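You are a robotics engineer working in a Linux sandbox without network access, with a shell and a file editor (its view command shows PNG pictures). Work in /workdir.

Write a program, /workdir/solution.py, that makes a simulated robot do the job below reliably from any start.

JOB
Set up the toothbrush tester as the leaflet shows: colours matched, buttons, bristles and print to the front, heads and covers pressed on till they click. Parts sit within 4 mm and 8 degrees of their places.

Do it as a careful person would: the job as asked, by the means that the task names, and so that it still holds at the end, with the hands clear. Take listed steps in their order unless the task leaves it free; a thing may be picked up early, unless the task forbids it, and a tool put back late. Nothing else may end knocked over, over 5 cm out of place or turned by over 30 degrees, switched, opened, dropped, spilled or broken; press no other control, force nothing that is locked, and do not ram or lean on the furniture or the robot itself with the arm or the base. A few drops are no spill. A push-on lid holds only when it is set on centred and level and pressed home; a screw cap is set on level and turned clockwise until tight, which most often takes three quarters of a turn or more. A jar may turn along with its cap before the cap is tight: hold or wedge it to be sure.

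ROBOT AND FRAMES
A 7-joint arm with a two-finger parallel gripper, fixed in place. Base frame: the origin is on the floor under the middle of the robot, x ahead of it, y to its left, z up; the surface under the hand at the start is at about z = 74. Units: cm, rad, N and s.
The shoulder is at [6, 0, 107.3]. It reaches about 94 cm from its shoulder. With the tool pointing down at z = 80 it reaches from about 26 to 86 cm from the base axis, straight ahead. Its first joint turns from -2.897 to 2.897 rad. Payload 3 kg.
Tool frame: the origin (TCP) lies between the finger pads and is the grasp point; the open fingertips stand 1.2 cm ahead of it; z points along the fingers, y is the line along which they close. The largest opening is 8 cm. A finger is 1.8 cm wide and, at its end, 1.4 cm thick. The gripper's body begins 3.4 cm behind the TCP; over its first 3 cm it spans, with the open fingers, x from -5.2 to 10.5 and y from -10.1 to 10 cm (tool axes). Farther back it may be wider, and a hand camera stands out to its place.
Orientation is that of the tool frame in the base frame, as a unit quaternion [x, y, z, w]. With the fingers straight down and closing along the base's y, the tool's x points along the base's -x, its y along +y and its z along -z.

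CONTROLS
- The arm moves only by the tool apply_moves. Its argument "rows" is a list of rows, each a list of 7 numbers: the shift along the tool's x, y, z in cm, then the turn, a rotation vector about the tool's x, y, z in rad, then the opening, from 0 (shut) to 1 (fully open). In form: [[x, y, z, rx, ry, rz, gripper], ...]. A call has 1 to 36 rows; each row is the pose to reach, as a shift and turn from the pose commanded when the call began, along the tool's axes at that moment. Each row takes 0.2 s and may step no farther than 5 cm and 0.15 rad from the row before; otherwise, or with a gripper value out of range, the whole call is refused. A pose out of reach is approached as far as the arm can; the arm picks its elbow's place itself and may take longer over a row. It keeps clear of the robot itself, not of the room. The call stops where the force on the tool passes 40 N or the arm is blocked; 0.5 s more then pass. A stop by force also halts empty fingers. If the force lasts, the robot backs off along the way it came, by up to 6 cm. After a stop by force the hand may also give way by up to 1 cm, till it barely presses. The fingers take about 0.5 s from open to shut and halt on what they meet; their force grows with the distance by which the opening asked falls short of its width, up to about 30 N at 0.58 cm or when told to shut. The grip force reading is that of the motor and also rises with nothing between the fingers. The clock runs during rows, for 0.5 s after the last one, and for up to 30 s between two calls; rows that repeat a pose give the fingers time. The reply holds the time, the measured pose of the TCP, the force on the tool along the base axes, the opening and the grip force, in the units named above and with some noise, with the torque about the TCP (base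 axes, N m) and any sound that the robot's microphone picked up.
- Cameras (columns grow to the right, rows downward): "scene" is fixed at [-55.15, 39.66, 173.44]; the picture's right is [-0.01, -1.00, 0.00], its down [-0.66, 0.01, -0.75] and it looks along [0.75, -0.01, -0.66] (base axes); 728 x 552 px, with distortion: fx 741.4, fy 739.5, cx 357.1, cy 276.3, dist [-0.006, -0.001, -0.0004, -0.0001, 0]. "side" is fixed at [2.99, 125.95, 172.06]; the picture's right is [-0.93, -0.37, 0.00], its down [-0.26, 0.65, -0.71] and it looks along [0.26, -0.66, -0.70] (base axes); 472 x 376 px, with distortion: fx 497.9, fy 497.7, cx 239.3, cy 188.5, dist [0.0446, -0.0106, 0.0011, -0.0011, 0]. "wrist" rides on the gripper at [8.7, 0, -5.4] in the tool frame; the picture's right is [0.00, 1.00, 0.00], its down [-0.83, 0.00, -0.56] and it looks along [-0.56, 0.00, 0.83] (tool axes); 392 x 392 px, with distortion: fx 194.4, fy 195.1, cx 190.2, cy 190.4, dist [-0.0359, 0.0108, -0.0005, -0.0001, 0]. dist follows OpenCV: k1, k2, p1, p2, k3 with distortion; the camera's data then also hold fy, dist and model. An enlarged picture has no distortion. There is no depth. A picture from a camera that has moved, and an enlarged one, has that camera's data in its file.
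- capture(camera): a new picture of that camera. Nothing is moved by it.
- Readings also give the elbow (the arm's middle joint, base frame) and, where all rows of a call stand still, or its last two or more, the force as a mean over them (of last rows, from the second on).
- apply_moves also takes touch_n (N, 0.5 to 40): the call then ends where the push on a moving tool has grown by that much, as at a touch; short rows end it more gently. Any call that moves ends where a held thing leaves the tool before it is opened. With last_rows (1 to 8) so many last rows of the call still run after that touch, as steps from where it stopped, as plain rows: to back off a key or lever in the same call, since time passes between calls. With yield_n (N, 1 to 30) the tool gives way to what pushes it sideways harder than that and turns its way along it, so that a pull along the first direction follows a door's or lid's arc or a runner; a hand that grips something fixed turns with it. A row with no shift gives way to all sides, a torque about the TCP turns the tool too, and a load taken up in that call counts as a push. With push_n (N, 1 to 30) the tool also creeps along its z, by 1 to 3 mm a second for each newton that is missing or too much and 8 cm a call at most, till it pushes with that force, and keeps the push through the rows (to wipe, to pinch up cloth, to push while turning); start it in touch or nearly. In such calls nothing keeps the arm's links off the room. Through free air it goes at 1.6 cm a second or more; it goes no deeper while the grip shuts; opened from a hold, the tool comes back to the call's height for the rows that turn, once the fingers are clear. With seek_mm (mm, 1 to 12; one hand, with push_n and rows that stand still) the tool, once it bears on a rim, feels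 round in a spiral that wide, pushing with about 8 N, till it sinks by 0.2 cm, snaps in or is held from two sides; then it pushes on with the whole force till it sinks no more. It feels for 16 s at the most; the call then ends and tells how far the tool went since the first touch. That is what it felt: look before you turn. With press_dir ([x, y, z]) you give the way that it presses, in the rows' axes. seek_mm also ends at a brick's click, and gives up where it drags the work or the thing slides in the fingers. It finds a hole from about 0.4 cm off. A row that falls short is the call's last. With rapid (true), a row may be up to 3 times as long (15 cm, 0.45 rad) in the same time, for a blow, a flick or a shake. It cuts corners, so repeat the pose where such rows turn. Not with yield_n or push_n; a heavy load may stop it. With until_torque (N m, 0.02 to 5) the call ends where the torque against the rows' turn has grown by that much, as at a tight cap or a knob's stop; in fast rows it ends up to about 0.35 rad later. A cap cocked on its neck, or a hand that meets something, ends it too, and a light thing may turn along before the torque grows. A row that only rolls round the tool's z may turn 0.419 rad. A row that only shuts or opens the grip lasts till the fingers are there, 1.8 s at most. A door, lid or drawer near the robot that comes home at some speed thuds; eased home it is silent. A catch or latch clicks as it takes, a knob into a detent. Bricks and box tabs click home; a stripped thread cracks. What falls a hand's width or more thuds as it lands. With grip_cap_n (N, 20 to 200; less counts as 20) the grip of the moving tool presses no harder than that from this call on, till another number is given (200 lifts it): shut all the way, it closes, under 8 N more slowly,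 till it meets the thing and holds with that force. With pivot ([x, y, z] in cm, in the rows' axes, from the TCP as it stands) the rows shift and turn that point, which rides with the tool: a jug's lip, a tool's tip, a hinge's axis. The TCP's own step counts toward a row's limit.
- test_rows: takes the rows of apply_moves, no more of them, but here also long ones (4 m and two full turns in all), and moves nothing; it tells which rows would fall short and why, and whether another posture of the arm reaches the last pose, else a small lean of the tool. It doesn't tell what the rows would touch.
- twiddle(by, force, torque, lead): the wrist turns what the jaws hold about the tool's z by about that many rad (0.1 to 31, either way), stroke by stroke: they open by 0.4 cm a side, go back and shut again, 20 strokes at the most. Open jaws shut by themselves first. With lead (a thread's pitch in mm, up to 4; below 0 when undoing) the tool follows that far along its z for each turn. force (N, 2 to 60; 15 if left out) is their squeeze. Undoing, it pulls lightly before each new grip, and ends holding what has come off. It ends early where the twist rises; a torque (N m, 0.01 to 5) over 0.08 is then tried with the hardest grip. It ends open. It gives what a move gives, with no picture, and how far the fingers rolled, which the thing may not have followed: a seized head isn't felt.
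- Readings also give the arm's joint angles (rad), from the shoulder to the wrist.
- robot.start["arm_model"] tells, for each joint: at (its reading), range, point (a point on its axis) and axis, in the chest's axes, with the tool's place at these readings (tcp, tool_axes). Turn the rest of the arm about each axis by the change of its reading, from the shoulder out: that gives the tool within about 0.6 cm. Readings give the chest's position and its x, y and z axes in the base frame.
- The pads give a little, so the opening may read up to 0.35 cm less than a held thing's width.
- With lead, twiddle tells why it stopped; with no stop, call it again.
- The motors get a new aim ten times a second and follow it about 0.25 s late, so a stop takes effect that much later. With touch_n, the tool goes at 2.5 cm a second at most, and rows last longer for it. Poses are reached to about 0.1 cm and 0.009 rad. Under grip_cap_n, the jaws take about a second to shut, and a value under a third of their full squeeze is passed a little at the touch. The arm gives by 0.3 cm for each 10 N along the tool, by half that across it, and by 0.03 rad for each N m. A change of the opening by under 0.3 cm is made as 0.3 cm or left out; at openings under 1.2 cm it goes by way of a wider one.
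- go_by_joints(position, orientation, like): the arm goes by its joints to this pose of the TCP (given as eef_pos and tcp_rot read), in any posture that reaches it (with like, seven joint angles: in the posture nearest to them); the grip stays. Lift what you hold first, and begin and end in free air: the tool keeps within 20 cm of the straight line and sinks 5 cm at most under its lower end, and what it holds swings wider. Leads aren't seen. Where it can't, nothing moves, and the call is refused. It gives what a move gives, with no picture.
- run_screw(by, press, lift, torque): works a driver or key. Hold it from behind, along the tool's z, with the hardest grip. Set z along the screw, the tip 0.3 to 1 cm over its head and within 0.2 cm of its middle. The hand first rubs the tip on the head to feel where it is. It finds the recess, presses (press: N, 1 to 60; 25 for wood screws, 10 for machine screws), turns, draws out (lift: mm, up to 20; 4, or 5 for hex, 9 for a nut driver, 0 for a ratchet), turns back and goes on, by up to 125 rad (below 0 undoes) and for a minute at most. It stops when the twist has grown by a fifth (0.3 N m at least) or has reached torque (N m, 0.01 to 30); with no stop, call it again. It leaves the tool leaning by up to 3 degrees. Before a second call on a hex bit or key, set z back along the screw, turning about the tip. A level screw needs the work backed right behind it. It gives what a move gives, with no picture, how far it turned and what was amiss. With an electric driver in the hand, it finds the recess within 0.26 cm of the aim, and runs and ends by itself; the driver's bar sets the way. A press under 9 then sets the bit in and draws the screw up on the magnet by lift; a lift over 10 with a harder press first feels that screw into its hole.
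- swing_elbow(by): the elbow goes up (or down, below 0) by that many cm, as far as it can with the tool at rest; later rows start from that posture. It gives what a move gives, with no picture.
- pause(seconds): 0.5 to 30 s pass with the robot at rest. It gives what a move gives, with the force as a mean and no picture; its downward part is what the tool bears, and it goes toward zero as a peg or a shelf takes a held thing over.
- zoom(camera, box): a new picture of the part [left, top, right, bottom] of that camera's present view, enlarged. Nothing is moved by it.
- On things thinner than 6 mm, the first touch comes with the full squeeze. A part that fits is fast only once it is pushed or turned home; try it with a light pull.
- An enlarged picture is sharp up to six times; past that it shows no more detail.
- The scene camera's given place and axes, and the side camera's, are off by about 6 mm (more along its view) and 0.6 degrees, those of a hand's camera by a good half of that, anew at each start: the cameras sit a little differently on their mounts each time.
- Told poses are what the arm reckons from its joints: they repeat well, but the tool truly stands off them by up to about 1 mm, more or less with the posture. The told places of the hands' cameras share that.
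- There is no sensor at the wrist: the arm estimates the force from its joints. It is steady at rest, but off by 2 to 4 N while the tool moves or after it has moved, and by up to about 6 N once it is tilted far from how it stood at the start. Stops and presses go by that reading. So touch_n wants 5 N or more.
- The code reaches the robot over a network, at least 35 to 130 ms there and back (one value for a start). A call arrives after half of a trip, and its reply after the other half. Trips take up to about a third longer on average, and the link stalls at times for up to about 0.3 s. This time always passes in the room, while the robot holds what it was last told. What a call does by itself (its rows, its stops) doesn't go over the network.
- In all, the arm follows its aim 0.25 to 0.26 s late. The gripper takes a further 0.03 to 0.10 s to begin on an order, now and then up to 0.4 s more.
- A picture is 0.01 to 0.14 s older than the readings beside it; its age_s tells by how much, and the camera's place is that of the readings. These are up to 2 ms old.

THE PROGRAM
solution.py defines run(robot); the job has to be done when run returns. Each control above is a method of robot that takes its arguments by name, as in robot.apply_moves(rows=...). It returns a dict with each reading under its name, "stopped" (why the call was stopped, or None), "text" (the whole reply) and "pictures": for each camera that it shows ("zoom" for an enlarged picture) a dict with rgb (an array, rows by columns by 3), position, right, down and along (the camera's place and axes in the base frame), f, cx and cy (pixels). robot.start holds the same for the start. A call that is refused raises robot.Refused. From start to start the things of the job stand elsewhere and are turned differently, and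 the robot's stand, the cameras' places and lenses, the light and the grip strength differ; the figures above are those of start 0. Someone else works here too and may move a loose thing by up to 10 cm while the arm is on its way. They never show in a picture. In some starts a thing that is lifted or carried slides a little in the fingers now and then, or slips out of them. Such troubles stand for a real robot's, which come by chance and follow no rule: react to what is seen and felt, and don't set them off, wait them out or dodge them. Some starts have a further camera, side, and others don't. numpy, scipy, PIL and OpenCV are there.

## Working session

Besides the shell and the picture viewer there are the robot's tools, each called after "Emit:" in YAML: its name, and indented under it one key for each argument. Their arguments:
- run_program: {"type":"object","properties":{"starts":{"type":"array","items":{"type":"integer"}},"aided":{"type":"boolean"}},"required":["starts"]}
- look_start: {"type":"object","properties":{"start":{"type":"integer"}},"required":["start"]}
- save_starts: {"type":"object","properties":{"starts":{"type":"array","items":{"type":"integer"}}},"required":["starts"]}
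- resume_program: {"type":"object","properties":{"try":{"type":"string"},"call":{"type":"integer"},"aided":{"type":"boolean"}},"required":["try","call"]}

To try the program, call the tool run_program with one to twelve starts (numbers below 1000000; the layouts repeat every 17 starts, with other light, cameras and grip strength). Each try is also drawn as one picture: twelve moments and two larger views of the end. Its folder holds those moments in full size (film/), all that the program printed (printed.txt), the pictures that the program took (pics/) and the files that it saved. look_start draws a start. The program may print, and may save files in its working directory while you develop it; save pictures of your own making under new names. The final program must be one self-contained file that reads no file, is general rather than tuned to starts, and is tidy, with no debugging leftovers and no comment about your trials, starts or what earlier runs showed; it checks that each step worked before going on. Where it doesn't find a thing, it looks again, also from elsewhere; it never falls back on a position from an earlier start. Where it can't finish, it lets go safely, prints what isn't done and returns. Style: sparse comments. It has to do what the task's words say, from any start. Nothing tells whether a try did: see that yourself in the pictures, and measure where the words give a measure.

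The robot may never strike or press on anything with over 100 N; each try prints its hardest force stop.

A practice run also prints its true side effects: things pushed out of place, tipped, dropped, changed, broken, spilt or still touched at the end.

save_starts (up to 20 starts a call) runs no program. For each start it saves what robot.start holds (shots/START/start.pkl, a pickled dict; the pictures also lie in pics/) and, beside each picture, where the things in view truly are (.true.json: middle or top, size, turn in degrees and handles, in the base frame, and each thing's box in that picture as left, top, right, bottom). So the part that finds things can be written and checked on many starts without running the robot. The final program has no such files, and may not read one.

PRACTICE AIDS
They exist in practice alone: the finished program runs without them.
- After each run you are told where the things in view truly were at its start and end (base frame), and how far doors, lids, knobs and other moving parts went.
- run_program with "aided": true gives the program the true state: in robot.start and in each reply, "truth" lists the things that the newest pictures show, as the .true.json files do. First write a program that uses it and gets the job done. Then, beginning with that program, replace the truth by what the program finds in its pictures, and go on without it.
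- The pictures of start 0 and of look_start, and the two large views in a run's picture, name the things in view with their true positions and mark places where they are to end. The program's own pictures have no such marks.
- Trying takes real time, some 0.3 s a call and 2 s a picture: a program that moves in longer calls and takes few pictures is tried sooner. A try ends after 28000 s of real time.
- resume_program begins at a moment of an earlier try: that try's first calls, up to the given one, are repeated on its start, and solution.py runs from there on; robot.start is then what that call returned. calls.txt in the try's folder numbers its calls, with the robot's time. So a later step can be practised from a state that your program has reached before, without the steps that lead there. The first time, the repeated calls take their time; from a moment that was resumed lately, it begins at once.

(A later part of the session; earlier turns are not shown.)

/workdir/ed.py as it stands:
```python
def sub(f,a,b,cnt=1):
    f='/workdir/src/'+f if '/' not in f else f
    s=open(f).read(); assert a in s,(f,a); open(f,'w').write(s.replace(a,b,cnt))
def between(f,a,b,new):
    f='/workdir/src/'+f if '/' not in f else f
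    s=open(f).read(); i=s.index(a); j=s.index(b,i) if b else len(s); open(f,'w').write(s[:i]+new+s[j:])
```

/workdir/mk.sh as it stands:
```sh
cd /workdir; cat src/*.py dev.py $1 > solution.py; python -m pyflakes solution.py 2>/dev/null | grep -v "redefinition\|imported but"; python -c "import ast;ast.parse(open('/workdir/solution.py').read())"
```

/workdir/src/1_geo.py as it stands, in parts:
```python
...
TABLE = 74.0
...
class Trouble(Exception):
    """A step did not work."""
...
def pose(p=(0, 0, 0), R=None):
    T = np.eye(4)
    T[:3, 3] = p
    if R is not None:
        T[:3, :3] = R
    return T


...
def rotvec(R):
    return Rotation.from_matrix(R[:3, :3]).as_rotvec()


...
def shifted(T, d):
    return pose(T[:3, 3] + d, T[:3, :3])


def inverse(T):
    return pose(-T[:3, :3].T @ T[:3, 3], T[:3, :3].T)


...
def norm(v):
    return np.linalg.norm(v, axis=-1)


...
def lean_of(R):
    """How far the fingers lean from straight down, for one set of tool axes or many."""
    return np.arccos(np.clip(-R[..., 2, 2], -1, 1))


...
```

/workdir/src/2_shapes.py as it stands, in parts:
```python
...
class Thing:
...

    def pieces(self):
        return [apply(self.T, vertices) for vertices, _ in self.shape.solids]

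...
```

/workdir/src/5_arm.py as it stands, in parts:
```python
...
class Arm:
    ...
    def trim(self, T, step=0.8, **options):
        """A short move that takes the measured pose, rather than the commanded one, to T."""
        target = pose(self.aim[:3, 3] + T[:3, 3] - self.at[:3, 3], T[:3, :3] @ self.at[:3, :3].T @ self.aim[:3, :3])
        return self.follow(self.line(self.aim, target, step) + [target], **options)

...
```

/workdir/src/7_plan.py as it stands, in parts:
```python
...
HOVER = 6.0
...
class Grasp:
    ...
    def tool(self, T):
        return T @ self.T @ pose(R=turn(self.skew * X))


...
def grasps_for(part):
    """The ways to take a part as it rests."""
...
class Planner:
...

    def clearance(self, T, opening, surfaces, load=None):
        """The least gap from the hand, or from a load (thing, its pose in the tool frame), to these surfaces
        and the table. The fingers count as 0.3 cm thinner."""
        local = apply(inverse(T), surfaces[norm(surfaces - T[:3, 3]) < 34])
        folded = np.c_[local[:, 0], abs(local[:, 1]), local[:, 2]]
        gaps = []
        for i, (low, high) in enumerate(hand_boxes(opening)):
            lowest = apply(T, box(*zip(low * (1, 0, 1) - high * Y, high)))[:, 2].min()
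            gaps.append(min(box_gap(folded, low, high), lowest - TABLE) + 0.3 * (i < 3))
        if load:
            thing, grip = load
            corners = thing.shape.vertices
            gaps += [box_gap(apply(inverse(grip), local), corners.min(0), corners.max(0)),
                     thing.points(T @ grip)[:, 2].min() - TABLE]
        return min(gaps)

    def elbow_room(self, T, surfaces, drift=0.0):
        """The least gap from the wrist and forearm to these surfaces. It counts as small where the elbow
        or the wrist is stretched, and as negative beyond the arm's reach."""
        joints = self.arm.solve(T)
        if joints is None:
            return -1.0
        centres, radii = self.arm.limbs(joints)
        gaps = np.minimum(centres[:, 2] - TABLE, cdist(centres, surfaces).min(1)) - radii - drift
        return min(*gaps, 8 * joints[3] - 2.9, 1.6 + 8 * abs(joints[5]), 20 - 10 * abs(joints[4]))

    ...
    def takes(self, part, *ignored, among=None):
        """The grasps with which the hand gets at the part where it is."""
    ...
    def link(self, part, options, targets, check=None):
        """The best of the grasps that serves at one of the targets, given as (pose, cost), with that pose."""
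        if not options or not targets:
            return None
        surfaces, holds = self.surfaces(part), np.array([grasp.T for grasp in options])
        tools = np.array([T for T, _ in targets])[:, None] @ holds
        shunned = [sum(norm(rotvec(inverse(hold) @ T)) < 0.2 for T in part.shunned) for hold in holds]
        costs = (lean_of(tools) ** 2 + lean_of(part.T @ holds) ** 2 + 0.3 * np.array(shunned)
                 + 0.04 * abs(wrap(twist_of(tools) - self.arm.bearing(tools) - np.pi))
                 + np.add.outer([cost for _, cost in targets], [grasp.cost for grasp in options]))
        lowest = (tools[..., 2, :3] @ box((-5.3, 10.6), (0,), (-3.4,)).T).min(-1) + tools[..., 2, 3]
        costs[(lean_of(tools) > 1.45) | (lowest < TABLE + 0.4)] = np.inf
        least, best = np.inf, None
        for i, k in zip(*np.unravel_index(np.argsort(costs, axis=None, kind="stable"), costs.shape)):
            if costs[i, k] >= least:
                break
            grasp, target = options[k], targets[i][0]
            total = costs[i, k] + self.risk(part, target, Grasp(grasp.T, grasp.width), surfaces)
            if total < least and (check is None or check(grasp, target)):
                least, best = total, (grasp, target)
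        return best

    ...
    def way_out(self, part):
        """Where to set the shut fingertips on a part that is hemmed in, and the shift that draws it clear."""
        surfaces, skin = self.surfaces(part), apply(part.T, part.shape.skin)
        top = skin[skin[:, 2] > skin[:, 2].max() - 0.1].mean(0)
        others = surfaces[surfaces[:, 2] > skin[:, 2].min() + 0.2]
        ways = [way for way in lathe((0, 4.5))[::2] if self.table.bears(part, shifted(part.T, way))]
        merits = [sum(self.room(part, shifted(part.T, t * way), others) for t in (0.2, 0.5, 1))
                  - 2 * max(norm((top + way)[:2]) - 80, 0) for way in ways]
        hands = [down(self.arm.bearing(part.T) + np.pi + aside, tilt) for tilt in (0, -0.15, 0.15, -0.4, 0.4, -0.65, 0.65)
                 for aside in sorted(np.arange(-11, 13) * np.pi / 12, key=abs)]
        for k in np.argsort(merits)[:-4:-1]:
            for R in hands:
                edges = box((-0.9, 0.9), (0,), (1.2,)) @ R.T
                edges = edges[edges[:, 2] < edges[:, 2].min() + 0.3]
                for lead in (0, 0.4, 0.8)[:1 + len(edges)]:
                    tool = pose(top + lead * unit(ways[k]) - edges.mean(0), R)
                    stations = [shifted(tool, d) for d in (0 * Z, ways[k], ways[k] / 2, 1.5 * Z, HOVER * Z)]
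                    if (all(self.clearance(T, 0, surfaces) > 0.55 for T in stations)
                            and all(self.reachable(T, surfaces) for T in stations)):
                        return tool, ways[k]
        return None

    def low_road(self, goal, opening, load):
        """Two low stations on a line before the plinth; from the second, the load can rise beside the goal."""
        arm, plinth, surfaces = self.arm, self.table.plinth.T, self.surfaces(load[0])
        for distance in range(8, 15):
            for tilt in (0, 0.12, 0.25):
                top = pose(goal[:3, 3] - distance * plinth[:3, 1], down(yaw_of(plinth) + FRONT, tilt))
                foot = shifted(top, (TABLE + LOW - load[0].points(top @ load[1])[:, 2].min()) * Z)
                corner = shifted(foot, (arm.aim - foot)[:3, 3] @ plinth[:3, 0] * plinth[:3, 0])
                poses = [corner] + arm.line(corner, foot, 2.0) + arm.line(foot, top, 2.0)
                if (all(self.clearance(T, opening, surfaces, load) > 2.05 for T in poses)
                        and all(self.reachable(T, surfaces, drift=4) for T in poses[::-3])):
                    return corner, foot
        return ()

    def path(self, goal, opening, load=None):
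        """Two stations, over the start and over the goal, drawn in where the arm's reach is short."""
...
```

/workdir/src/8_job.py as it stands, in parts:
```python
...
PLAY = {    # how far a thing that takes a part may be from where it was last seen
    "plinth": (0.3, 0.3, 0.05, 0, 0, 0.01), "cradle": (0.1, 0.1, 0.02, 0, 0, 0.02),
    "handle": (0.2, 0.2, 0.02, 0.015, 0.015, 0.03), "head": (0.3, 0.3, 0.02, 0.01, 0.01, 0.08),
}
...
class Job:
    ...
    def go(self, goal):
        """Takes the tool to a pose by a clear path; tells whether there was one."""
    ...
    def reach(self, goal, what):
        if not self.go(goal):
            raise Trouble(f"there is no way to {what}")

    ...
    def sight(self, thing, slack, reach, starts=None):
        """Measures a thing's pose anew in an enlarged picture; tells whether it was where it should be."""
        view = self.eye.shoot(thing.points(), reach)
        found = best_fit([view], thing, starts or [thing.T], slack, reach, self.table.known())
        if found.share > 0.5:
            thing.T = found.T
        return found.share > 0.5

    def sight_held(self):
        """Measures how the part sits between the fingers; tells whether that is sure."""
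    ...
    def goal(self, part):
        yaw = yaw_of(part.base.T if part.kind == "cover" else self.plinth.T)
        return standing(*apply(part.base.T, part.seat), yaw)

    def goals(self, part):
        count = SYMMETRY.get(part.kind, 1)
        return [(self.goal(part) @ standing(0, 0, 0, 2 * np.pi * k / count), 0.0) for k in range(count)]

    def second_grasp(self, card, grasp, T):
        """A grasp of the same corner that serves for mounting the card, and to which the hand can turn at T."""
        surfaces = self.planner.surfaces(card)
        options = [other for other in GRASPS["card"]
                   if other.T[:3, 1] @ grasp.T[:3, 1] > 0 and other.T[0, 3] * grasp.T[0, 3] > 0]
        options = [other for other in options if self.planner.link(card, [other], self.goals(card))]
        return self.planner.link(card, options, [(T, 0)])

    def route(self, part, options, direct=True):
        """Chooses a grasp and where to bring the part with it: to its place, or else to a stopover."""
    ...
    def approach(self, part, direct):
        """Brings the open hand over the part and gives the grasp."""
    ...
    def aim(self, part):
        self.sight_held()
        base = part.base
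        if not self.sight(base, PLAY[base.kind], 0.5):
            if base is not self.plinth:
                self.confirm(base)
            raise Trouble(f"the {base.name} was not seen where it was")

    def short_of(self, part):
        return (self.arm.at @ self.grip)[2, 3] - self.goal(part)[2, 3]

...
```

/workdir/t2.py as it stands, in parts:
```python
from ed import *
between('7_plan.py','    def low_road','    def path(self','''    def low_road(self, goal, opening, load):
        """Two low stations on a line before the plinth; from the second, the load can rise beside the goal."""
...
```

```bash
cd /workdir; sed -n 1,290p src/8_*.py
```

```text
# ---------------------------------------------------------------- the job

ENTRY = {"cradle": 0.7, "handle": 1.0, "head": 1.8, "cover": 1.8, "card": 1.8}     # how deep a part goes on
CLICKING = ("head", "cover")
PLAY = {    # how far a thing that takes a part may be from where it was last seen
    "plinth": (0.3, 0.3, 0.05, 0, 0, 0.01), "cradle": (0.1, 0.1, 0.02, 0, 0, 0.02),
    "handle": (0.2, 0.2, 0.02, 0.015, 0.015, 0.03), "head": (0.3, 0.3, 0.02, 0.01, 0.01, 0.08),
}
TRIES = 10


class Job:
    def __init__(self, robot):
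        self.arm = Arm(robot)
        self.eye = Eye(self.arm)
        self.table = Table()
        self.planner = Planner(self.arm, self.table)
        self.plinth = self.table.plinth
        self.first_bearing = self.arm.bearing(self.arm.at)
        self.held = self.grip = None        # the part in the hand, and its pose in the tool frame
        self.attempts = 0                   # to mount it with this grip

    # ------------------------------------------------------------ moving

    def go(self, goal):
        """Takes the tool to a pose by a clear path; tells whether there was one."""
        arm = self.arm
        stations = self.planner.path(goal, max(arm.opening, arm.width), self.held and (self.held, self.grip))
        if stations is None:
            return False
        arrived = arm.through(stations) and arm.raise_elbow() and (np.allclose(stations[-1], goal) or arm.through([goal]))
        self.check_grip()
        if not arrived:
            raise Trouble("the arm was stopped on its way")
        return True

    def reach(self, goal, what):
        if not self.go(goal):
            raise Trouble(f"there is no way to {what}")

    def withdraw(self):
        """Rises clear of everything and takes a plain posture, from wherever the arm has got to."""
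        arm = self.arm
        bearing = arm.bearing(arm.at)
        height = TABLE + (50 if self.held else 40)
        plain = pose((55 * np.cos(bearing), 55 * np.sin(bearing), height), down(bearing + np.pi))
        arm.through([shifted(arm.at, 3 * Z)])
        self.check_grip()
        if not self.go(plain):
            arm.through([shifted(arm.at, max(0, height - arm.at[2, 3]) * Z)])
            arm.by_joints(plain, arm.solve(plain))
            self.check_grip()
        if not self.held:
            arm.width = 8

    def check_grip(self):
        part = self.held
        if part:
            part.T = self.arm.at @ self.grip
            if self.arm.opening < 0.1:
                self.held, part.T, part.fallen, part.refuted = None, None, True, ()
                raise Trouble(f"the {part.name} slipped out")

    def held_grasp(self):
        return Grasp(inverse(self.grip), self.arm.opening)

    def let_go(self):
        arm = self.arm
        arm.follow([shifted(arm.aim, (arm.at[2, 3] - arm.aim[2, 3]) * Z)])
        arm.jaws(arm.opening + 1.7, 4)
        self.held = None
        arm.shift(HOVER * Z, 0.8)

    def view_from(self, target, yaw, elevation, distance):
        station = self.eye.station(target, yaw, elevation, distance)
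        surfaces = self.planner.surfaces(self.held)
        return self.planner.clearance(station, 8, surfaces, self.held and (self.held, self.grip)) > 2 and self.go(station)

    def views_of(self, thing, margin, count):
        """Close pictures of a thing from several sides."""
        middle, distance, views = thing.middle(), 16 + 0.6 * thing.size, []
        for aside, elevation in ((0.7, 1.05), (-0.7, 1.05), (0, 1.45), (1.7, 1.15), (-1.7, 1.15), (0, 0.8), (3.1, 1.3)):
            yaw = np.arctan2(middle[1], middle[0]) + np.pi + aside
            if len(views) < count and any(self.view_from(middle, yaw, elevation, distance + d) for d in (0, 8, 18, 30)):
                views.append(self.eye.shoot(thing.points(), margin))
        if len(views) < 2:
            raise Trouble(f"the camera does not get at the {thing.name}")
        return views

    # ------------------------------------------------------------ looking round

    def find_plinth(self):
        for swing in (0.3, 1.0, -0.4, 1.7, -1.1, 2.4):
            bearing = np.clip(self.first_bearing - swing * np.copysign(1, self.first_bearing), -2.2, 2.2)
            middle = np.array([55 * np.cos(bearing), 55 * np.sin(bearing), TABLE])
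            if self.view_from(middle, bearing + np.pi, 1.35, 46):
                if self.table.seek([self.eye.wide()], self.plinth, middle, 45):
                    return
        raise Trouble("the plinth was not found")

    def overview(self, wider=False):
        """Wide pictures of the table round the plinth."""
        T, front = self.plinth.T, yaw_of(self.plinth.T) + FRONT
        spots = [((-36, 0, 0), 1.33, 44), ((-14, 0, 0), 1.33, 42), ((0, 29, 13), 0.75, 52), ((10, 0, 0), 1.33, 42),
                 ((30, 0, 0), 1.33, 44)]
        if wider:
            spots = [((u, v, 0), 1.2, 45) for u, v in ((48, -5), (25, 18), (0, 12), (-25, 18), (-50, 5), (0, -12))]
        views = []
        for target, elevation, distance in spots:
            if any(self.view_from(apply(T, target), front, elevation, distance + more) for more in (0, 7)):
                views.append(self.eye.wide(self.held.pieces() if self.held else ()))
        if not views:
            raise Trouble("the camera does not get over the table")
        return views

    def calibrate(self, wide):
        top, front = apply(self.plinth.T, 3 * Z), yaw_of(self.plinth.T) + FRONT
        views = []
        for aside, elevation, distance in ((0, 1.5, 27), (-1.5, 1.35, 30), (1.4, 1.35, 30), (0.8, 1.0, 29),
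                                           (-0.7, 1.1, 36), (0, 0.85, 28)):
            if self.view_from(top, front + aside, elevation, distance):
                views.append(self.eye.shoot(self.plinth.points(), 1.0))
        if len(views) < 4 or self.eye.calibrate(views + wide, self.plinth) > 0.6:
            raise Trouble("the camera could not be calibrated")
        if not any(self.table.read_labels(view) for view in views[::-1]):
            raise Trouble("the labels could not be read")

    def prepare(self):
        self.arm.through([shifted(self.arm.at, max(0, TABLE + 40 - self.arm.at[2, 3]) * Z)])
        self.find_plinth()
        views = self.overview()
        if not self.table.seek(views, self.plinth, self.plinth.T[:3, 3], 20):
            raise Trouble("the plinth was lost from sight")
        self.table.seek(views, self.table.leaflet, self.plinth.T[:3, 3], 60)
        self.calibrate(views)
        self.take_stock(views)

    def take_stock(self, views):
        if self.table.take_stock(views, self.held):
            for part in self.table.take_stock(views + self.overview(wider=True), self.held):
                part.fallen, part.refuted = not part.fallen, ()

    def survey(self):
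        """Looks anew where everything is."""
        self.withdraw()
        views, before = self.overview(), self.plinth.T
        self.table.follow(views, self.plinth, before[:3, 3], 14)
        for part in self.table.parts:
            if part.done:
                part.T = self.plinth.T @ inverse(before) @ part.T
        self.take_stock(views)

    # ------------------------------------------------------------ looking closely

    def sight(self, thing, slack, reach, starts=None):
        """Measures a thing's pose anew in an enlarged picture; tells whether it was where it should be."""
        view = self.eye.shoot(thing.points(), reach)
        found = best_fit([view], thing, starts or [thing.T], slack, reach, self.table.known())
        if found.share > 0.5:
            thing.T = found.T
        return found.share > 0.5

    def sight_held(self):
        """Measures how the part sits between the fingers; tells whether that is sure."""
        self.check_grip()
        part, tool = self.held, self.arm.at
        card = part.kind == "card"
        for far in (False, True, False):
            view = self.eye.shoot(part.points(), 4 if far else 0.8, held=True)
            found = fit_held(view, part, tool, self.grip, self.arm.opening, self.table.known(), far)
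            if found.share > 0.55:
                part.T, self.grip = found.T, inverse(tool) @ found.T
            if found.share > 0.7 and not far or card:
                break
        return found.share > (0.9 if card else 0.55)

    def examine(self, part):
        """Measures the whole pose of a part from several sides."""
        views = self.views_of(part, 3, 3 if part.fallen or part.kind != "card" else 2)
        found = fit(views, part, part.T, (1, 1, 0.2, 0.02, 0.02, 0.1), 1.0, self.table.known())
        if part.kind == "card" and found.share > 0.7:
            part.T = found.T
        elif not self.table.settle(views, part):
            part.refuted += (part.middle(),)
            raise Trouble(f"the {part.name} is not where it seemed to be")
        if part.kind == "card":
            self.table.tell_front(views, part)

    # ------------------------------------------------------------ taking parts

    def goal(self, part):
        yaw = yaw_of(part.base.T if part.kind == "cover" else self.plinth.T)
        return standing(*apply(part.base.T, part.seat), yaw)

    def goals(self, part):
        count = SYMMETRY.get(part.kind, 1)
        return [(self.goal(part) @ standing(0, 0, 0, 2 * np.pi * k / count), 0.0) for k in range(count)]

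    def second_grasp(self, card, grasp, T):
        """A grasp of the same corner that serves for mounting the card, and to which the hand can turn at T."""
        surfaces = self.planner.surfaces(card)
        options = [other for other in GRASPS["card"]
                   if other.T[:3, 1] @ grasp.T[:3, 1] > 0 and other.T[0, 3] * grasp.T[0, 3] > 0]
        options = [other for other in options if self.planner.link(card, [other], self.goals(card))]
        return self.planner.link(card, options, [(T, 0)])

    def route(self, part, options, direct=True):
        """Chooses a grasp and where to bring the part with it: to its place, or else to a stopover."""
        planner, goals, verdicts = self.planner, self.goals(part), {}

        def helps(grasp, T):
            if part.kind == "card":
                return self.second_grasp(part, grasp, T)
            if T[2, 2] > 0.8 or not direct or norm(T[2, :3] - part.T[2, :3]) > 0.1:
                return True
            if id(T) not in verdicts:
                moved = replace(part, T=T)
                serving = [other for other in grasps_for(moved) if lean_of(other.T) < 1.45]
                verdicts[id(T)] = planner.link(part, planner.takes(moved, part, among=serving), goals)
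            return verdicts[id(T)]

        return direct and planner.link(part, options, goals) or planner.link(part, options, planner.stopovers(part), helps)

    def approach(self, part, direct):
        """Brings the open hand over the part and gives the grasp."""
        examined = part.fallen or part.kind == "card"
        if examined:
            self.examine(part)
        for _ in range(5):
            choice = self.route(part, self.planner.takes(part), direct)
            if choice:
                grasp, believed, shunned = choice[0], part.T, part.shunned
                self.arm.width, part.shunned = min(grasp.width + grasp.play, 8), (*shunned, grasp.T)
                if not self.go(shifted(grasp.tool(part.T), HOVER * Z)):
                    continue
                starts = None if examined else likenesses(part, part.T)
                if self.sight(part, (0.3, 0.3, 0, 0, 0, 0.03) if examined else FLAT, 0.6, starts):
                    change, part.shunned = inverse(believed) @ part.T, shunned
                    if norm(change[:3, 3]) < 0.6 and norm(rotvec(change)) < 0.2:
                        return grasp
                    continue
            elif examined and direct:
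                self.free(part)
            self.examine(part)
            examined = True
        raise Trouble(f"the hand does not get at the {part.name}")

    def free(self, part):
        """Makes room round a part that the hand does not get at."""
        choice = self.planner.way_out(part)
        if choice:
            return self.drag(part, *choice)
        grasp, others = self.planner.obstacles(part)
        if not others:
            raise Trouble(f"the {part.name} is hemmed in")
        for other in others:
            self.take(other, direct=False)
            self.put_aside(lambda _, T: not self.planner.hinders(other, T, part, grasp))

    def drag(self, part, tool, way):
        """Draws a part into the open with the shut fingertips on its top."""
        arm = self.arm
        arm.jaws(0)
        self.reach(shifted(tool, HOVER * Z), f"the {part.name}")
        arm.trim(shifted(tool, 0.6 * Z))
        arm.trim(shifted(tool, -0.1 * Z), 0.15)
        arm.press(arm.line(arm.aim, shifted(arm.aim, way), 0.3), push_n=8)
        arm.shift(HOVER * Z, 0.5)
        part.T, part.fallen = shifted(part.T, 0.7 * way), True

    def take(self, part, direct=True):
        arm = self.arm
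        if part.T is None:
            raise Trouble(f"the {part.name} was not found")
        grasp = self.approach(part, direct)
        tool = grasp.tool(part.T)
        arm.trim(shifted(tool, (HOVER - 0.5) * Z))
        there = arm.trim(tool, 0.5, touch_n=9)
        if there:
            arm.jaws(0, 5)
        if not there or arm.opening < 0.1 or abs(arm.opening - grasp.width) > 0.55:
            part.shunned += (grasp.T,)
            arm.jaws(grasp.width + grasp.play)
            arm.shift(HOVER * Z)
            raise Trouble(f"the fingers did not get round the {part.name}")
        part.refuted, self.attempts = (), 0
        self.lift(part, grasp)
```

```bash
cd /workdir; sed -n 290,540p src/8_*.py; cat dev.py xd.py xd1.py ed.py lg.sh tpa.sh
```

```text
    def lift(self, part, grasp):
        """Takes up the part that the fingers have shut on; they have centred it between them."""
        off = inverse(grasp.tool(part.T)) @ self.arm.at
        self.held, self.grip = part, inverse(grasp.T @ pose(off[:3, 3] * (1, 0, 1), turn(rotvec(off) * Y)))
        if grasp.skew:
            self.draw_in(part, grasp)
        self.arm.shift((2.5 if part.kind in SYMMETRY else HOVER) * Z, 0.8)

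    def draw_in(self, card, grasp):
        """Slides the card with its holder into reach and sets it upright, as it binds in the slot if it leans."""
        holder = self.table.holders["card"]
        way = -np.sign(card.T[:3, 1] @ card.T[:3, 3]) * card.T[:3, 1]
        for distance in 21 * abs(grasp.skew) + np.array([1.7, 1.5]):
            self.arm.trim(shifted(card.T @ inverse(self.grip), distance * way), 0.15)
        if holder.T is not None:
            holder.T = shifted(holder.T, distance * way)

    def deliver(self, part):
        """Mounts the held part, or takes it anew where the grip does not serve for that."""
        sure = self.sight_held() or self.attempts == 1
        choice = self.route(part, [self.held_grasp()], sure and self.attempts < 3)
        self.attempts += 1
        if choice is None:
            raise Trouble(f"there is no way to bring the {part.name} to its place")
        grasp, target = choice
        if norm(target[:3, 3] - self.goal(part)[:3, 3]) > 0.01:
            self.set_down(part, target)
            if part.kind == "card":
                self.regrip(part, target)
            else:
                self.let_go()
        elif part.kind == "card":
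            self.mount_card(part)
        else:
            self.mount(part, inverse(self.goal(part)) @ target)

    def set_down(self, part, T):
        """Lowers the held part onto the table."""
        arm = self.arm
        self.reach(shifted(T, HOVER * Z) @ inverse(self.grip), f"set the {part.name} down")
        self.sight_held()
        arm.trim(shifted(T, 2 * Z) @ inverse(self.grip), 0.5, touch_n=9)
        arm.trim(shifted(T, -1.0 * Z) @ inverse(self.grip), 0.15, touch_n=7)
        self.check_grip()
        part.fallen = True

    def regrip(self, card, T):
        """Turns the loosened fingers on the standing card to a grasp that serves for mounting."""
        arm = self.arm
        grasp, _ = self.second_grasp(card, self.held_grasp(), T)
        arm.jaws(0.9, 6)
        arm.trim(T @ grasp.T, 0.5)
        arm.jaws(0, 5)
        card.T, self.attempts = T, 1
        self.lift(card, grasp)

    def put_aside(self, check=None):
        """Stands the held part on a free spot."""
        part = self.held
        choice = self.planner.link(part, [self.held_grasp()], self.planner.stopovers(part), check)
        if choice is None:
            raise Trouble(f"there is no room to set the {part.name} down")
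        self.set_down(part, choice[1])
        self.let_go()

    # ------------------------------------------------------------ mounting parts

    def aim(self, part):
        self.sight_held()
        base = part.base
        if not self.sight(base, PLAY[base.kind], 0.5):
            if base is not self.plinth:
                self.confirm(base)
            raise Trouble(f"the {base.name} was not seen where it was")

    def short_of(self, part):
        return (self.arm.at @ self.grip)[2, 3] - self.goal(part)[2, 3]

    def feel(self):
        """Lets the tool feel round for the opening under the part."""
        self.arm.press([self.arm.aim] * 3, push_n=10, seek_mm=4)
        self.check_grip()

    def push(self, limit, home):
        """Pushes down in small steps, up to a force; tells whether the part went home."""
        for _ in range(14):
            if home() or self.arm.force[2] > limit:
                break
            self.arm.shift(-0.2 * Z, 0.07)
        return home()

    def clicked(self):
        return any("snap" in sound or "click" in sound for sound in self.arm.sounds)

    def mount(self, part, twist):
        arm, entry, clicks = self.arm, ENTRY[part.kind], part.kind in CLICKING

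        def tool(rise):
            return shifted(self.goal(part) @ twist, rise * Z) @ inverse(self.grip)

        def entered():
            return self.short_of(part) < (1.1 if clicks else 0.3)

        # Friction alone holds a cover, and it bounces far from a height, so it stays low as long as it can.
        if part.kind == "cover" and self.short_of(part) < -10:
            for station in self.planner.low_road(tool(HOVER), arm.opening, (part, self.grip)):
                self.go(station)
        self.reach(tool(HOVER), f"bring the {part.name}")
        self.aim(part)
        for attempt in range(4):
            arm.trim(tool(entry + 1.2))
            self.aim(part)
            arm.trim(tool(entry + 0.35), 0.4)
            arm.sounds.clear()
            if arm.trim(tool(-0.4), 0.12, touch_n=11) or not entered():
                self.sight_held()
            if not entered() and (attempt or not clicks):
                self.feel()
            if entered():
                break
            arm.shift((entry + 1.2 - self.short_of(part)) * Z, 0.3)
        else:
            self.attempts += 1
            raise Trouble(f"the {part.name} did not go on")
        if clicks:
            self.push(33, self.clicked)
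            part.clicked = self.clicked()
        else:
            self.push(14, lambda: self.short_of(part) < 0.2)
        self.let_go()
        self.confirm(part)

    def press_top(self, part):
        """Presses a head or cover home with the shut fingertips."""
        arm = self.arm
        top = apply(part.T, part.shape.vertices[:, 2].max() * Z)
        arm.jaws(0)
        self.reach(pose(top + 4.2 * Z, down(yaw_of(self.plinth.T) + FRONT)), f"press on the {part.name}")
        arm.sounds.clear()
        arm.shift(-4.5 * Z, 0.15, touch_n=8)
        self.push(45, self.clicked)
        part.clicked, firm = self.clicked(), arm.force[2] > 40
        arm.shift(HOVER * Z, 0.8)
        arm.jaws(4)
        self.confirm(part, firm)

    def mount_card(self, card):
        """Dips the corner under the hand into the slot, draws it to the slot's end and swings the rest in."""
        arm, depth, lean, inset = self.arm, ENTRY["card"], 0.13, 1.2
        side = np.sign(inverse(self.grip)[0, 3])

        def tool(lean, inset, dip):
            mouth = pose(((10 - inset) * side, 0, depth), turn(lean * side * Y))
            return self.goal(card) @ mouth @ pose((-10 * side, 0, -dip)) @ inverse(self.grip)

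        def dipped():
            return apply(self.goal(card), depth * Z)[2] - apply(arm.at @ self.grip, 10 * side * X)[2]

        self.reach(tool(lean, inset, -HOVER), "bring the card")
        self.aim(card)
        for _ in range(3):
            arm.trim(tool(lean, inset, -1.5), 0.4, touch_n=9)
            self.aim(card)
            arm.trim(tool(lean, inset, 0.9), 0.1, touch_n=6)
            if dipped() < 0.6:
                self.feel()
            if dipped() > 0.6:
                break
        else:
            arm.shift(HOVER * Z, 0.4)
            self.attempts += 2
            raise Trouble("the card did not find the slot")
        across = self.goal(card)[:3, 1]
        beside = (arm.at[:3, 3] - tool(lean, inset, 0.9)[:3, 3]) @ across * across
        for T in [tool(lean, inset, 0.9)] + [tool(share * lean, -0.25, 0.9) for share in (1, 0.6, 0.3, 0)]:
            arm.trim(shifted(T, beside), 0.15)
        arm.trim(shifted(tool(0, -0.1, depth + 0.3), beside), 0.12, touch_n=7)
        self.check_grip()
        self.let_go()
        self.confirm(card)

    def seated(self, part):
        goal = self.goal(part)
        middle = part.shape.vertices[:, 2].max() / 2 * Z
        return norm(apply(part.T, middle) - apply(goal, middle)) < 0.38 and norm(rotvec(inverse(goal) @ part.T)) < 0.13

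    def confirm(self, part, pressed=False):
        """Checks in pictures that the part sits in its place."""
        part.T, part.done, part.fallen = self.goal(part), False, True
        if part.kind == "card" or not (self.sight(part, (0.3, 0.3, 0.1, 0.01, 0.01, 0.05), 0.4) and self.seated(part)):
            part.T = self.goal(part)
            starts = [part.T @ pose(rise * Z, turn(lean * X)) for rise in (0, 0.7) for lean in (0, -0.04, 0.04)]
            found = best_fit(self.views_of(part, 1, 3), part, starts, (0.5, 0.5, 0.3, 0.05, 0.05, 0.1), 0.7,
                             self.table.known())
            if found.share < 0.5:
                part.clicked = False
                raise Trouble(f"the {part.name} is not in its place")
            part.T = found.T
        part.done = part.clicked or self.seated(part) and (pressed or part.kind not in CLICKING)
        part.fallen = not part.done

    def perched(self, part):
        """Whether a head or cover is on its base, so that it only wants pressing."""
        return (part.kind in CLICKING and part.T is not None and not self.held
                and norm(part.T[:3, 3] - self.goal(part)[:3, 3]) < 1.2 and part.T[2, 2] > 0.97)

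    # ------------------------------------------------------------ the whole

    def attempt(self, step, *arguments):
        """Runs a step; tells whether it got through."""
        try:
            step(*arguments)
        except (Trouble, self.arm.robot.Refused, ValueError, cv2.error) as trouble:
            print(trouble)
            return False
        return True

    def due(self):
        """The next part in the leaflet's order that can still be mounted."""
        return next((part for part in self.table.parts
                     if not part.done and part.tries < TRIES and (part.base is self.plinth or part.base.done)), None)

    def advance(self, part):
        part.tries += 1
        if self.held and self.held is not part:
            self.put_aside()
        if self.perched(part):
            return self.press_top(part)
        if not self.held:
            self.take(part)
        self.deliver(part)

    def work(self):
        if any(self.attempt(self.prepare) for _ in range(3)):
            while part := self.due():
                if not self.attempt(self.advance, part):
                    self.attempt(self.survey)
        for _ in range(3):
            if self.held and not self.attempt(self.put_aside):
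                self.attempt(self.survey)
        left = [part.name for part in self.table.parts if not part.done]
        if left:
            self.attempt(self.withdraw)
        print("not done: " + ", ".join(left) if left else "the tester is set up")


def run(robot):
    Job(robot).work()

# ---- development harness
import sys, pickle, traceback, time as _time
_run=run
def _tt(tr):
    KIND={'brush cradle':('cradle','white'),'back card':('card','sky'),'tester plinth':('plinth','blue'),'leaflet':('leaflet','white')}
    out=[]
    for t in tr:
        n=t['name']; w=n.split(); kind,ink=KIND.get(n) or ((n,'grey') if 'holder' in n else (w[-1],w[0])); out.append((kind,ink,t))
    return out
def run(robot):
    global fit
    sys.stdout=open('out.txt','w',buffering=1); np.set_printoptions(precision=2,suppress=True,linewidth=200)
    S=dict(truth=[],n=0,t=0,views=[],fits=[],last={},q=[])
    def uv(p):
        T=S['job'].plinth.T; return None if T is None else apply(inverse(T),p).round(1)
    S['uv']=uv
    class R:
        start=robot.start; Refused=robot.Refused
        def __getattr__(self,name):
            f=getattr(robot,name)
            def g(**k):
                if name=='apply_moves' and 'job' in S and globals().get('meddle'): meddle(S,k)
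                r=f(**k); S['n']+=1; S['t']=r.get('time_s',S['t']); S['text']=r.get('text','') if name=='apply_moves' else S.get('text','')
                if 'joint angles' in r and name!='zoom': S['q'].append((S['n'],r['joint angles'],r['eef_pos'],r['tcp_rot']))
                if r.get('truth'):
                    S['truth']=_tt(r['truth'])
                    for kind,ink,t in S['truth']:
                        if kind=='cradle': continue
                        o=S['last'].get(t['name']); S['last'][t['name']]=t
                        if o and 'job' in S and not (S['job'].held and (S['job'].held.kind,S['job'].held.ink)==(kind,ink)) and norm(np.array(o['centre'])-t['centre'])>0.8: print(f"   !! {t['name']} {o['centre']} {o['yaw']} -> {t['centre']} {t['yaw']} tilt {t['tilt']} uv {uv(t['centre'])}")
                if name=='apply_moves' and (r['stopped'] or r.get('heard')): print(f"   [{S['n']}] {({a:b for a,b in k.items() if a not in ('rows','press_dir')})} uv {uv(r['eef_pos'])} F {r['force']} op {r['opening']} {str(r['stopped'])[8:].split(';')[0].replace('the force on the tool changed by as much as was asked','TOUCH')} {r.get('heard','')}")
                return r
            return g
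    z0=Eye.zoom
    def zoom(self,*a,**k):
        v=z0(self,*a,**k); v.id=len(S['views']); v.truth=S['truth']; v.call=S['n']
        S['views'].append(dict(rgb=v.rgb.astype(np.uint8),f=v.f,cx=v.centre[0],cy=v.centre[1],tool=v.tool,at=self.arm.at.copy(),camera=v.camera,opening=self.arm.opening,truth=S['truth'],call=S['n'])); return v
    Eye.zoom=zoom
    f0=fit
    def fit(views,thing,T,slack,reach,others=(),frame=None):
        r=f0(views,thing,T,slack,reach,others,frame)
        S['fits'].append(dict(views=[v.id for v in views],kind=thing.kind,ink=thing.ink,T0=T,T=r.T,share=r.share,slack=slack,reach=reach,frame=frame,others=[(o.kind,o.ink,o.T) for o in others if o is not thing and o.kind!='fingers']))
        return r
    def err(thing,T=None):
        T=thing.T if T is None else T
        if T is None: return 'None'
        c=[t for k,i,t in S['truth'] if (k,i)==(thing.kind,thing.ink)]
        m=apply(T,(thing.shape.vertices.min(0)+thing.shape.vertices.max(0))/2)
        if not c: return f'{m}'
        t=min(c,key=lambda t:norm(t['centre']-m)); per={'cradle':np.pi,'cover':np.pi/2}.get(thing.kind,2*np.pi)
        return f"err {m-t['centre']} yaw {np.degrees(wrap(yaw_of(T)-np.radians(t['yaw']),per)):.1f} tilt {np.degrees(angle(T[:3,2],Z)):.1f}/{t['tilt']}"
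    def bad(thing):
        c=[t for k,i,t in S['truth'] if (k,i)==(thing.kind,thing.ink)]
        return c and min(norm((t['centre']-thing.middle())[:2]) for t in c)>0.6
    def trace(cls,name,after=None,before=None):
        f=getattr(cls,name)
        def g(self,*a,**k):
            if before: print(before(self,*a))
            n=len(S['fits']); r=f(self,*a,**k)
            if after: print(after(self,r,*a),'share %.2f v%s'%(max([x['share'] for x in S['fits'][n:]]),S['fits'][-1]['views'][-1]) if len(S['fits'])>n else '')
            return r
        setattr(cls,name,g)
    trace(Table,'take_stock',lambda s,r,*a:'  stock '+'; '.join(f'{t.name} {err(t)}' for t in [*s.holders.values(),*s.parts] if not t.done and (t.T is None or bad(t))))
    trace(Job,'sight',lambda s,r,t,*a:f'  sight {t.name} {r} {err(t)}')
    trace(Job,'sight_held',lambda s,r:f"  held {r} op {s.arm.opening} slip {(s.grip@S['grip0'])[:3,3]} {np.degrees(rotvec(s.grip@S['grip0']))} {err(s.held)}")
    def took(s,r,p,*a):
        S['grip0']=g=inverse(s.grip); return f'  grasp {g[:3,3]} yaw {np.degrees(twist_of(g)):.0f} lean {angle(g[:3,2],-Z):.2f} opening {s.arm.opening}'
    trace(Job,'take',took,lambda s,p,*a:f"TAKE {p.name} call {S['n']} t {S['t']}")
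    for nm in ('mount','mount_card','set_down','regrip','press_top','drag','free'): trace(Job,nm,None,lambda s,p,*a,nm=nm:f"{nm.upper()} {p.name} call {S['n']} t {S['t']}")
    trace(Job,'push',lambda s,r,*a:f'  push {r} F {s.arm.force} short {s.short_of(s.held) if s.held else 0:.2f}')
    trace(Job,'examine',lambda s,r,p:f'  examined {err(p)} up {p.T[2,:3]} uv {uv(p.middle())}')
    trace(Job,'confirm',lambda s,r,p,*a:f'  {"CONFIRMED" if p.done else "UNSEATED"} {p.name} {err(p)}')
    trace(Eye,'calibrate',lambda s,r,*a:f'  calibrate {r:.2f} {s.mount[:3,3]-CAMERA[:3,3]} {np.degrees(rotvec(inverse(CAMERA)@s.mount))} {err(a[1])}')
    trace(Job,'survey',None,lambda s:f"SURVEY call {S['n']}")
    th0=Arm.through
    def through(self,st,*a,**k):
        r=th0(self,st,*a,**k)
        if not r:
            o=inverse(self.at)@st[-1]; 'left the tool' in S['text'] or print('  !! fell short',S['n'],o[:3,3],rotvec(o),'q',self.joints,'model',self.solve(st[-1]),S['text'][-120:].replace('\n',' '))
        return r
    Arm.through=through
    tk0=Job.lift
    def lift(self,p,g):
        a=self.arm; m=a.solve(a.at); Sf=self.planner.surfaces(p); c,rad=a.limbs(a.joints); gap=(cdist(c,Sf).min(1)-rad).min()
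        dev=-1 if m is None else norm(c-a.limbs(m)[0])[:4].max()
        if gap<3.5 or not 0<=dev<1.2: print(f'  limbs gap {gap:.1f} dev {dev:.1f} q {a.joints}')
        tk0(self,p,g); S['grip0']=inverse(self.grip)
    Job.lift=lift
    at0=Job.attempt
    def attempt(self,step,*a):
        def w(*a):
            try: step(*a)
            except (ValueError,cv2.error,robot.Refused): traceback.print_exc(file=sys.stdout); raise
        return at0(self,w,*a)
    Job.attempt=attempt
    i0=Job.__init__
    def init(self,r): S['job']=self; i0(self,r)
    Job.__init__=init
    try: (globals().get('experiment') or _run)(R())
    except Exception: traceback.print_exc(file=sys.stdout)
    if 'job' not in S: sys.stdout.close(); sys.stdout=sys.__stdout__; print(open('out.txt').read()); return
    j=S['job']; print('END calls',S['n'],'t',S['t'],'done',sum(p.done for p in j.table.parts))
    pickle.dump(S['q'],open('q.pkl','wb'))
    pickle.dump((S['views'],S['fits'],j.eye.mount),open('log.pkl','wb'))
    sys.stdout.close(); sys.stdout=sys.__stdout__

# forced drops (my own opening of the fingers), to test the recoveries
def meddle(S,k):
    j=S['job']; p=j.held
    if 'plan' not in S:
        rng=np.random.default_rng(int(abs(j.arm.at[:3,3]).sum()*1000+abs(j.eye.lens['f'])*1000)); S['plan']=PLAN(rng); print('PLAN',S['plan'])
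    if not p or len(k)>1 or len(k['rows'])<2: return
    for item in S['plan']:
        idx,h=item
        if j.table.parts[idx] is not p: continue
        goal=j.goal(p)
        for i,r in enumerate(k['rows']):
            T=j.arm.aim@pose(r[:3],turn(r[3:6]))@j.grip; z=p.points(T)[:,2].min()-TABLE
            if (z>h if h else norm(T[:2,3]-goal[:2,3])<1.5 and T[2,3]>goal[2,3]+1.5):
                rows=k['rows'][:30]; 
                if len(k['rows'])>30: return
                rows=[list(x) for x in rows]+[list(rows[-1]) for _ in range(max(0,i+7-len(rows)))]
                for x in rows[i:i+3]: x[6]=min(1,(j.arm.opening+2)/8)
                k['rows']=rows[:36]; S['plan'].remove(item); print(f"FORCED DROP {p.name} h {h} at uv {S['uv'](T[:3,3])}"); return
def PLAN(rng): return [(i,[0,int(rng.uniform(8,27)),int(rng.uniform(15,27))][rng.integers(3)]) for i in (9,10,11)]
def sub(f,a,b,cnt=1):
    f='/workdir/src/'+f if '/' not in f else f
    s=open(f).read(); assert a in s,(f,a); open(f,'w').write(s.replace(a,b,cnt))
def between(f,a,b,new):
    f='/workdir/src/'+f if '/' not in f else f
    s=open(f).read(); i=s.index(a); j=s.index(b,i) if b else len(s); open(f,'w').write(s[:i]+new+s[j:])
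# short log of a run
for d in runs/$1*; do echo "== $d"; grep -v "^  sight.*True\|^  held True\|^  short\|^  grasp\|^  stock  \|TOUCH\|snap$\|^  push True\|^MOUNT \|^TAKE\|^  CONFIRMED\|^  calibrate\|^  limbs gap [1-9][0-9]\|^  limbs gap [4-9]\|examined err.*tilt 0\.[0-9].0 \|^REGRIP\|^MOUNT_CARD\|^SET_DOWN card\|is set up" $d/out.txt | cut -c1-${2:-170} | head -${3:-25}; done
cd /workdir; export OMP_NUM_THREADS=1 OPENBLAS_NUM_THREADS=1; (python tp.py 0 1 2 3 4 5 6 7 8 > /tmp/a.txt 2>&1 & python tp.py 9 10 11 12 13 14 15 16 > /tmp/b.txt 2>&1; wait); cat /tmp/a.txt /tmp/b.txt | cut -c1-260
```

```bash
cd /workdir; cp -r src src_old5; cat > /tmp/e1.py <<'EOF'
import sys; sys.path.insert(0,'/workdir')
from ed import *
sub('7_plan.py','''    def clearance(self, T, opening, surfaces, load=None):
        """The least gap from the hand, or from a load (thing, its pose in the tool frame), to these surfaces
        and the table. The fingers count as 0.3 cm thinner."""''','''    def clearance(self, T, opening, surfaces, load=None, thinner=0.3):
        """The least gap from the hand, or from a load (thing, its pose in the tool frame), to these surfaces
        and the table. The fingers, whose shape is known best, count as somewhat thinner."""''')
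sub('7_plan.py','lowest - TABLE) + 0.3 * (i < 3))','lowest - TABLE) + thinner * (i < 3))')
sub('7_plan.py','8 * joints[3] - 2.9, 1.6','10 + 9 * joints[1], 8 * joints[3] - 2.9, 1.6')
sub('7_plan.py','''                 for aside in sorted(np.arange(-11, 13) * np.pi / 12, key=abs)]
''','''                 for aside in sorted(np.arange(-11, 13) * np.pi / 12, key=abs)]
        hands.sort(key=lambda R: part.mishaps(inverse(part.T) @ pose(R=R)))
''')
sub('7_plan.py','all(self.clearance(T, 0, surfaces) > 0.55 for T in stations)','all(self.clearance(T, 0, surfaces, thinner=0.9) > 1.15 for T in stations)')
sub('7_plan.py','''        shunned = [sum(norm(rotvec(inverse(hold) @ T)) < 0.2 for T in part.shunned) for hold in holds]
        costs = (lean_of(tools) ** 2 + lean_of(part.T @ holds) ** 2 + 0.3 * np.array(shunned)''','''        costs = (lean_of(tools) ** 2 + lean_of(part.T @ holds) ** 2 + [0.3 * part.mishaps(hold) for hold in holds]''')
sub('2_shapes.py','''    def pieces(self):''','''    def mishaps(self, hold):
        return sum(norm(rotvec(inverse(hold) @ T)) < 0.2 for T in self.shunned)

    def pieces(self):''')
sub('7_plan.py','''        """Two low stations on a line before the plinth; from the second, the load can rise beside the goal."""''','''        """Stations that lead low along a line before the plinth, and then up beside the goal."""''')
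sub('7_plan.py','return corner, foot\n','return corner, foot, top\n')
between('8_job.py','    def route(','    def approach(','''    def route(self, part, options, direct=True):
        """Chooses a grasp and where to bring the part with it: to its place, or else to a stopover."""
        planner, verdicts = self.planner, {}

        def in_sight(grasp, _):
            return part.kind != "cover" or lean_of(grasp.T) < 0.6

        def helps(grasp, T):
            if part.kind == "card":
                return self.second_grasp(part, grasp, T)
            if T[2, 2] > 0.8 or not direct or norm(T[2, :3] - part.T[2, :3]) > 0.1:
                return True
            if id(T) not in verdicts:
                moved = replace(part, T=T)
                serving = planner.takes(moved, part, among=[other for other in grasps_for(moved) if lean_of(other.T) < 1.45])
                verdicts[id(T)] = planner.link(part, serving, [stop for stop in stopovers if stop[0][2, 2] > 0.8][::5])
            return verdicts[id(T)]

        choice = direct and planner.link(part, options, self.goals(part), in_sight)
        if choice:
            return choice
        stopovers = planner.stopovers(part)
        return planner.link(part, options, stopovers, helps)

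''')
sub('8_job.py','''        arm.trim(shifted(tool, 0.6 * Z))
        arm.trim(shifted(tool, -0.1 * Z), 0.15)
''','''        part.shunned += (inverse(part.T) @ tool,)
        if not arm.trim(shifted(tool, 0.6 * Z), 0.5, touch_n=9):
            raise Trouble(f"the fingers did not get down to the {part.name}")
        arm.trim(shifted(tool, -0.1 * Z), 0.15)
''')
sub('8_job.py','''        if not self.sight(base, PLAY[base.kind], 0.5):''','''        slack = np.add(PLAY[base.kind], (0, 0, 0.2 * lean_of(self.arm.at) ** 2, 0, 0, 0))
        if not self.sight(base, slack, 0.5):''')
between('8_job.py','        # Friction alone holds','        for attempt in range(4):','''        # Friction alone holds a cover, and it bounces far from a height, so it stays low as long as it can.
        if part.kind == "cover" and self.short_of(part) < -10:
            for station in self.planner.low_road(tool(entry + 2.2), arm.opening, (part, self.grip)):
                self.go(station)
            self.sight_held()
            self.reach(tool(entry + 2.2), f"bring the {part.name}")
        else:
            self.reach(tool(HOVER), f"bring the {part.name}")
            self.aim(part)
''')
EOF
python /tmp/e1.py; sh mk.sh; cat tm.py
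```

```text
# recoverability map: python tm.py kind seed count
from tp import *
kind=sys.argv[1]; rng=np.random.default_rng(int(sys.argv[2])); out=[]
only=[int(x) for x in sys.argv[4:]]
for it in range(int(sys.argv[3])):
    n=int(rng.integers(17)); j=Fake(n); t=j.table; k={'cradle':0,'handle':3,'head':6,'cover':9}[kind]+int(rng.integers(3))
    for p in t.parts[:k]: p.T=j.goal(p); p.done=True
    p=t.parts[k]; S=j.planner.surfaces(p); P=t.plinth.T
    while True:
        c=np.array(p.seat if kind=='cradle' else t.parts[k%3].seat)*(1,0,0)+(0,-9 if kind=='cover' and rng.random()<.6 else -2,0)+np.r_[rng.normal(0,6 if kind!='handle' else 9,2),0]
        tip={'cover':[1.57*X]*4+[0*X,np.pi*X],'cradle':[0*X,0*X,1.57*X,1.57*Y,2.7*X],'handle':[1.57*X],'head':[1.57*X]}[kind]; tip=tip[rng.integers(len(tip))]
        R=turn(rng.uniform(0,7)*Z)@turn(tip)@turn((rng.uniform(0,7) if kind in ROUND else 0)*Z); T=p.resting(R); T=shifted(T,(apply(P,c)-p.middle(T))*(1,1,0))
        on=(abs(c[:2])<(12.2,5.7)).all()
        if on:
            if rng.random()<.6: continue
            T=shifted(T,3.02*Z)
        q=apply(inverse(P),p.points(T))
        if c[1]>-21 and j.planner.room(p,T,S[S[:,2]>TABLE+(3.05 if on else 0)])>0.02 and (on or min(box_gap(apply(inverse(o.T),apply(T,p.shape.skin)),o.shape.solids[0][0].min(0),o.shape.solids[0][0].max(0)) for o in t.known(p,t.leaflet))>0): break
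    if only and it not in only: continue
    p.T=T; p.fallen=True; j.arm.at=pose((55*np.cos(j.arm.bearing(P)),55*np.sin(j.arm.bearing(P)),114),down(j.arm.bearing(P)+np.pi)); j.arm.aim=j.arm.at.copy()
    t0=time.time(); o=io.StringIO()
    with contextlib.redirect_stdout(o):
        while not p.done and p.tries<4:
            if not j.attempt(j.advance,p): j.attempt(j.survey)
    print(it,'OK ' if p.done else 'BAD',n,c[:2].round(1),'ON' if on else '',tip.round(1),f'{np.degrees(np.arctan2(*(inverse(P)@T)[1::-1,2])):.0f}',f'{time.time()-t0:.0f}s',*j.log[:8],'|',o.getvalue().strip().replace('\n','; ')[:70],flush=True)
```

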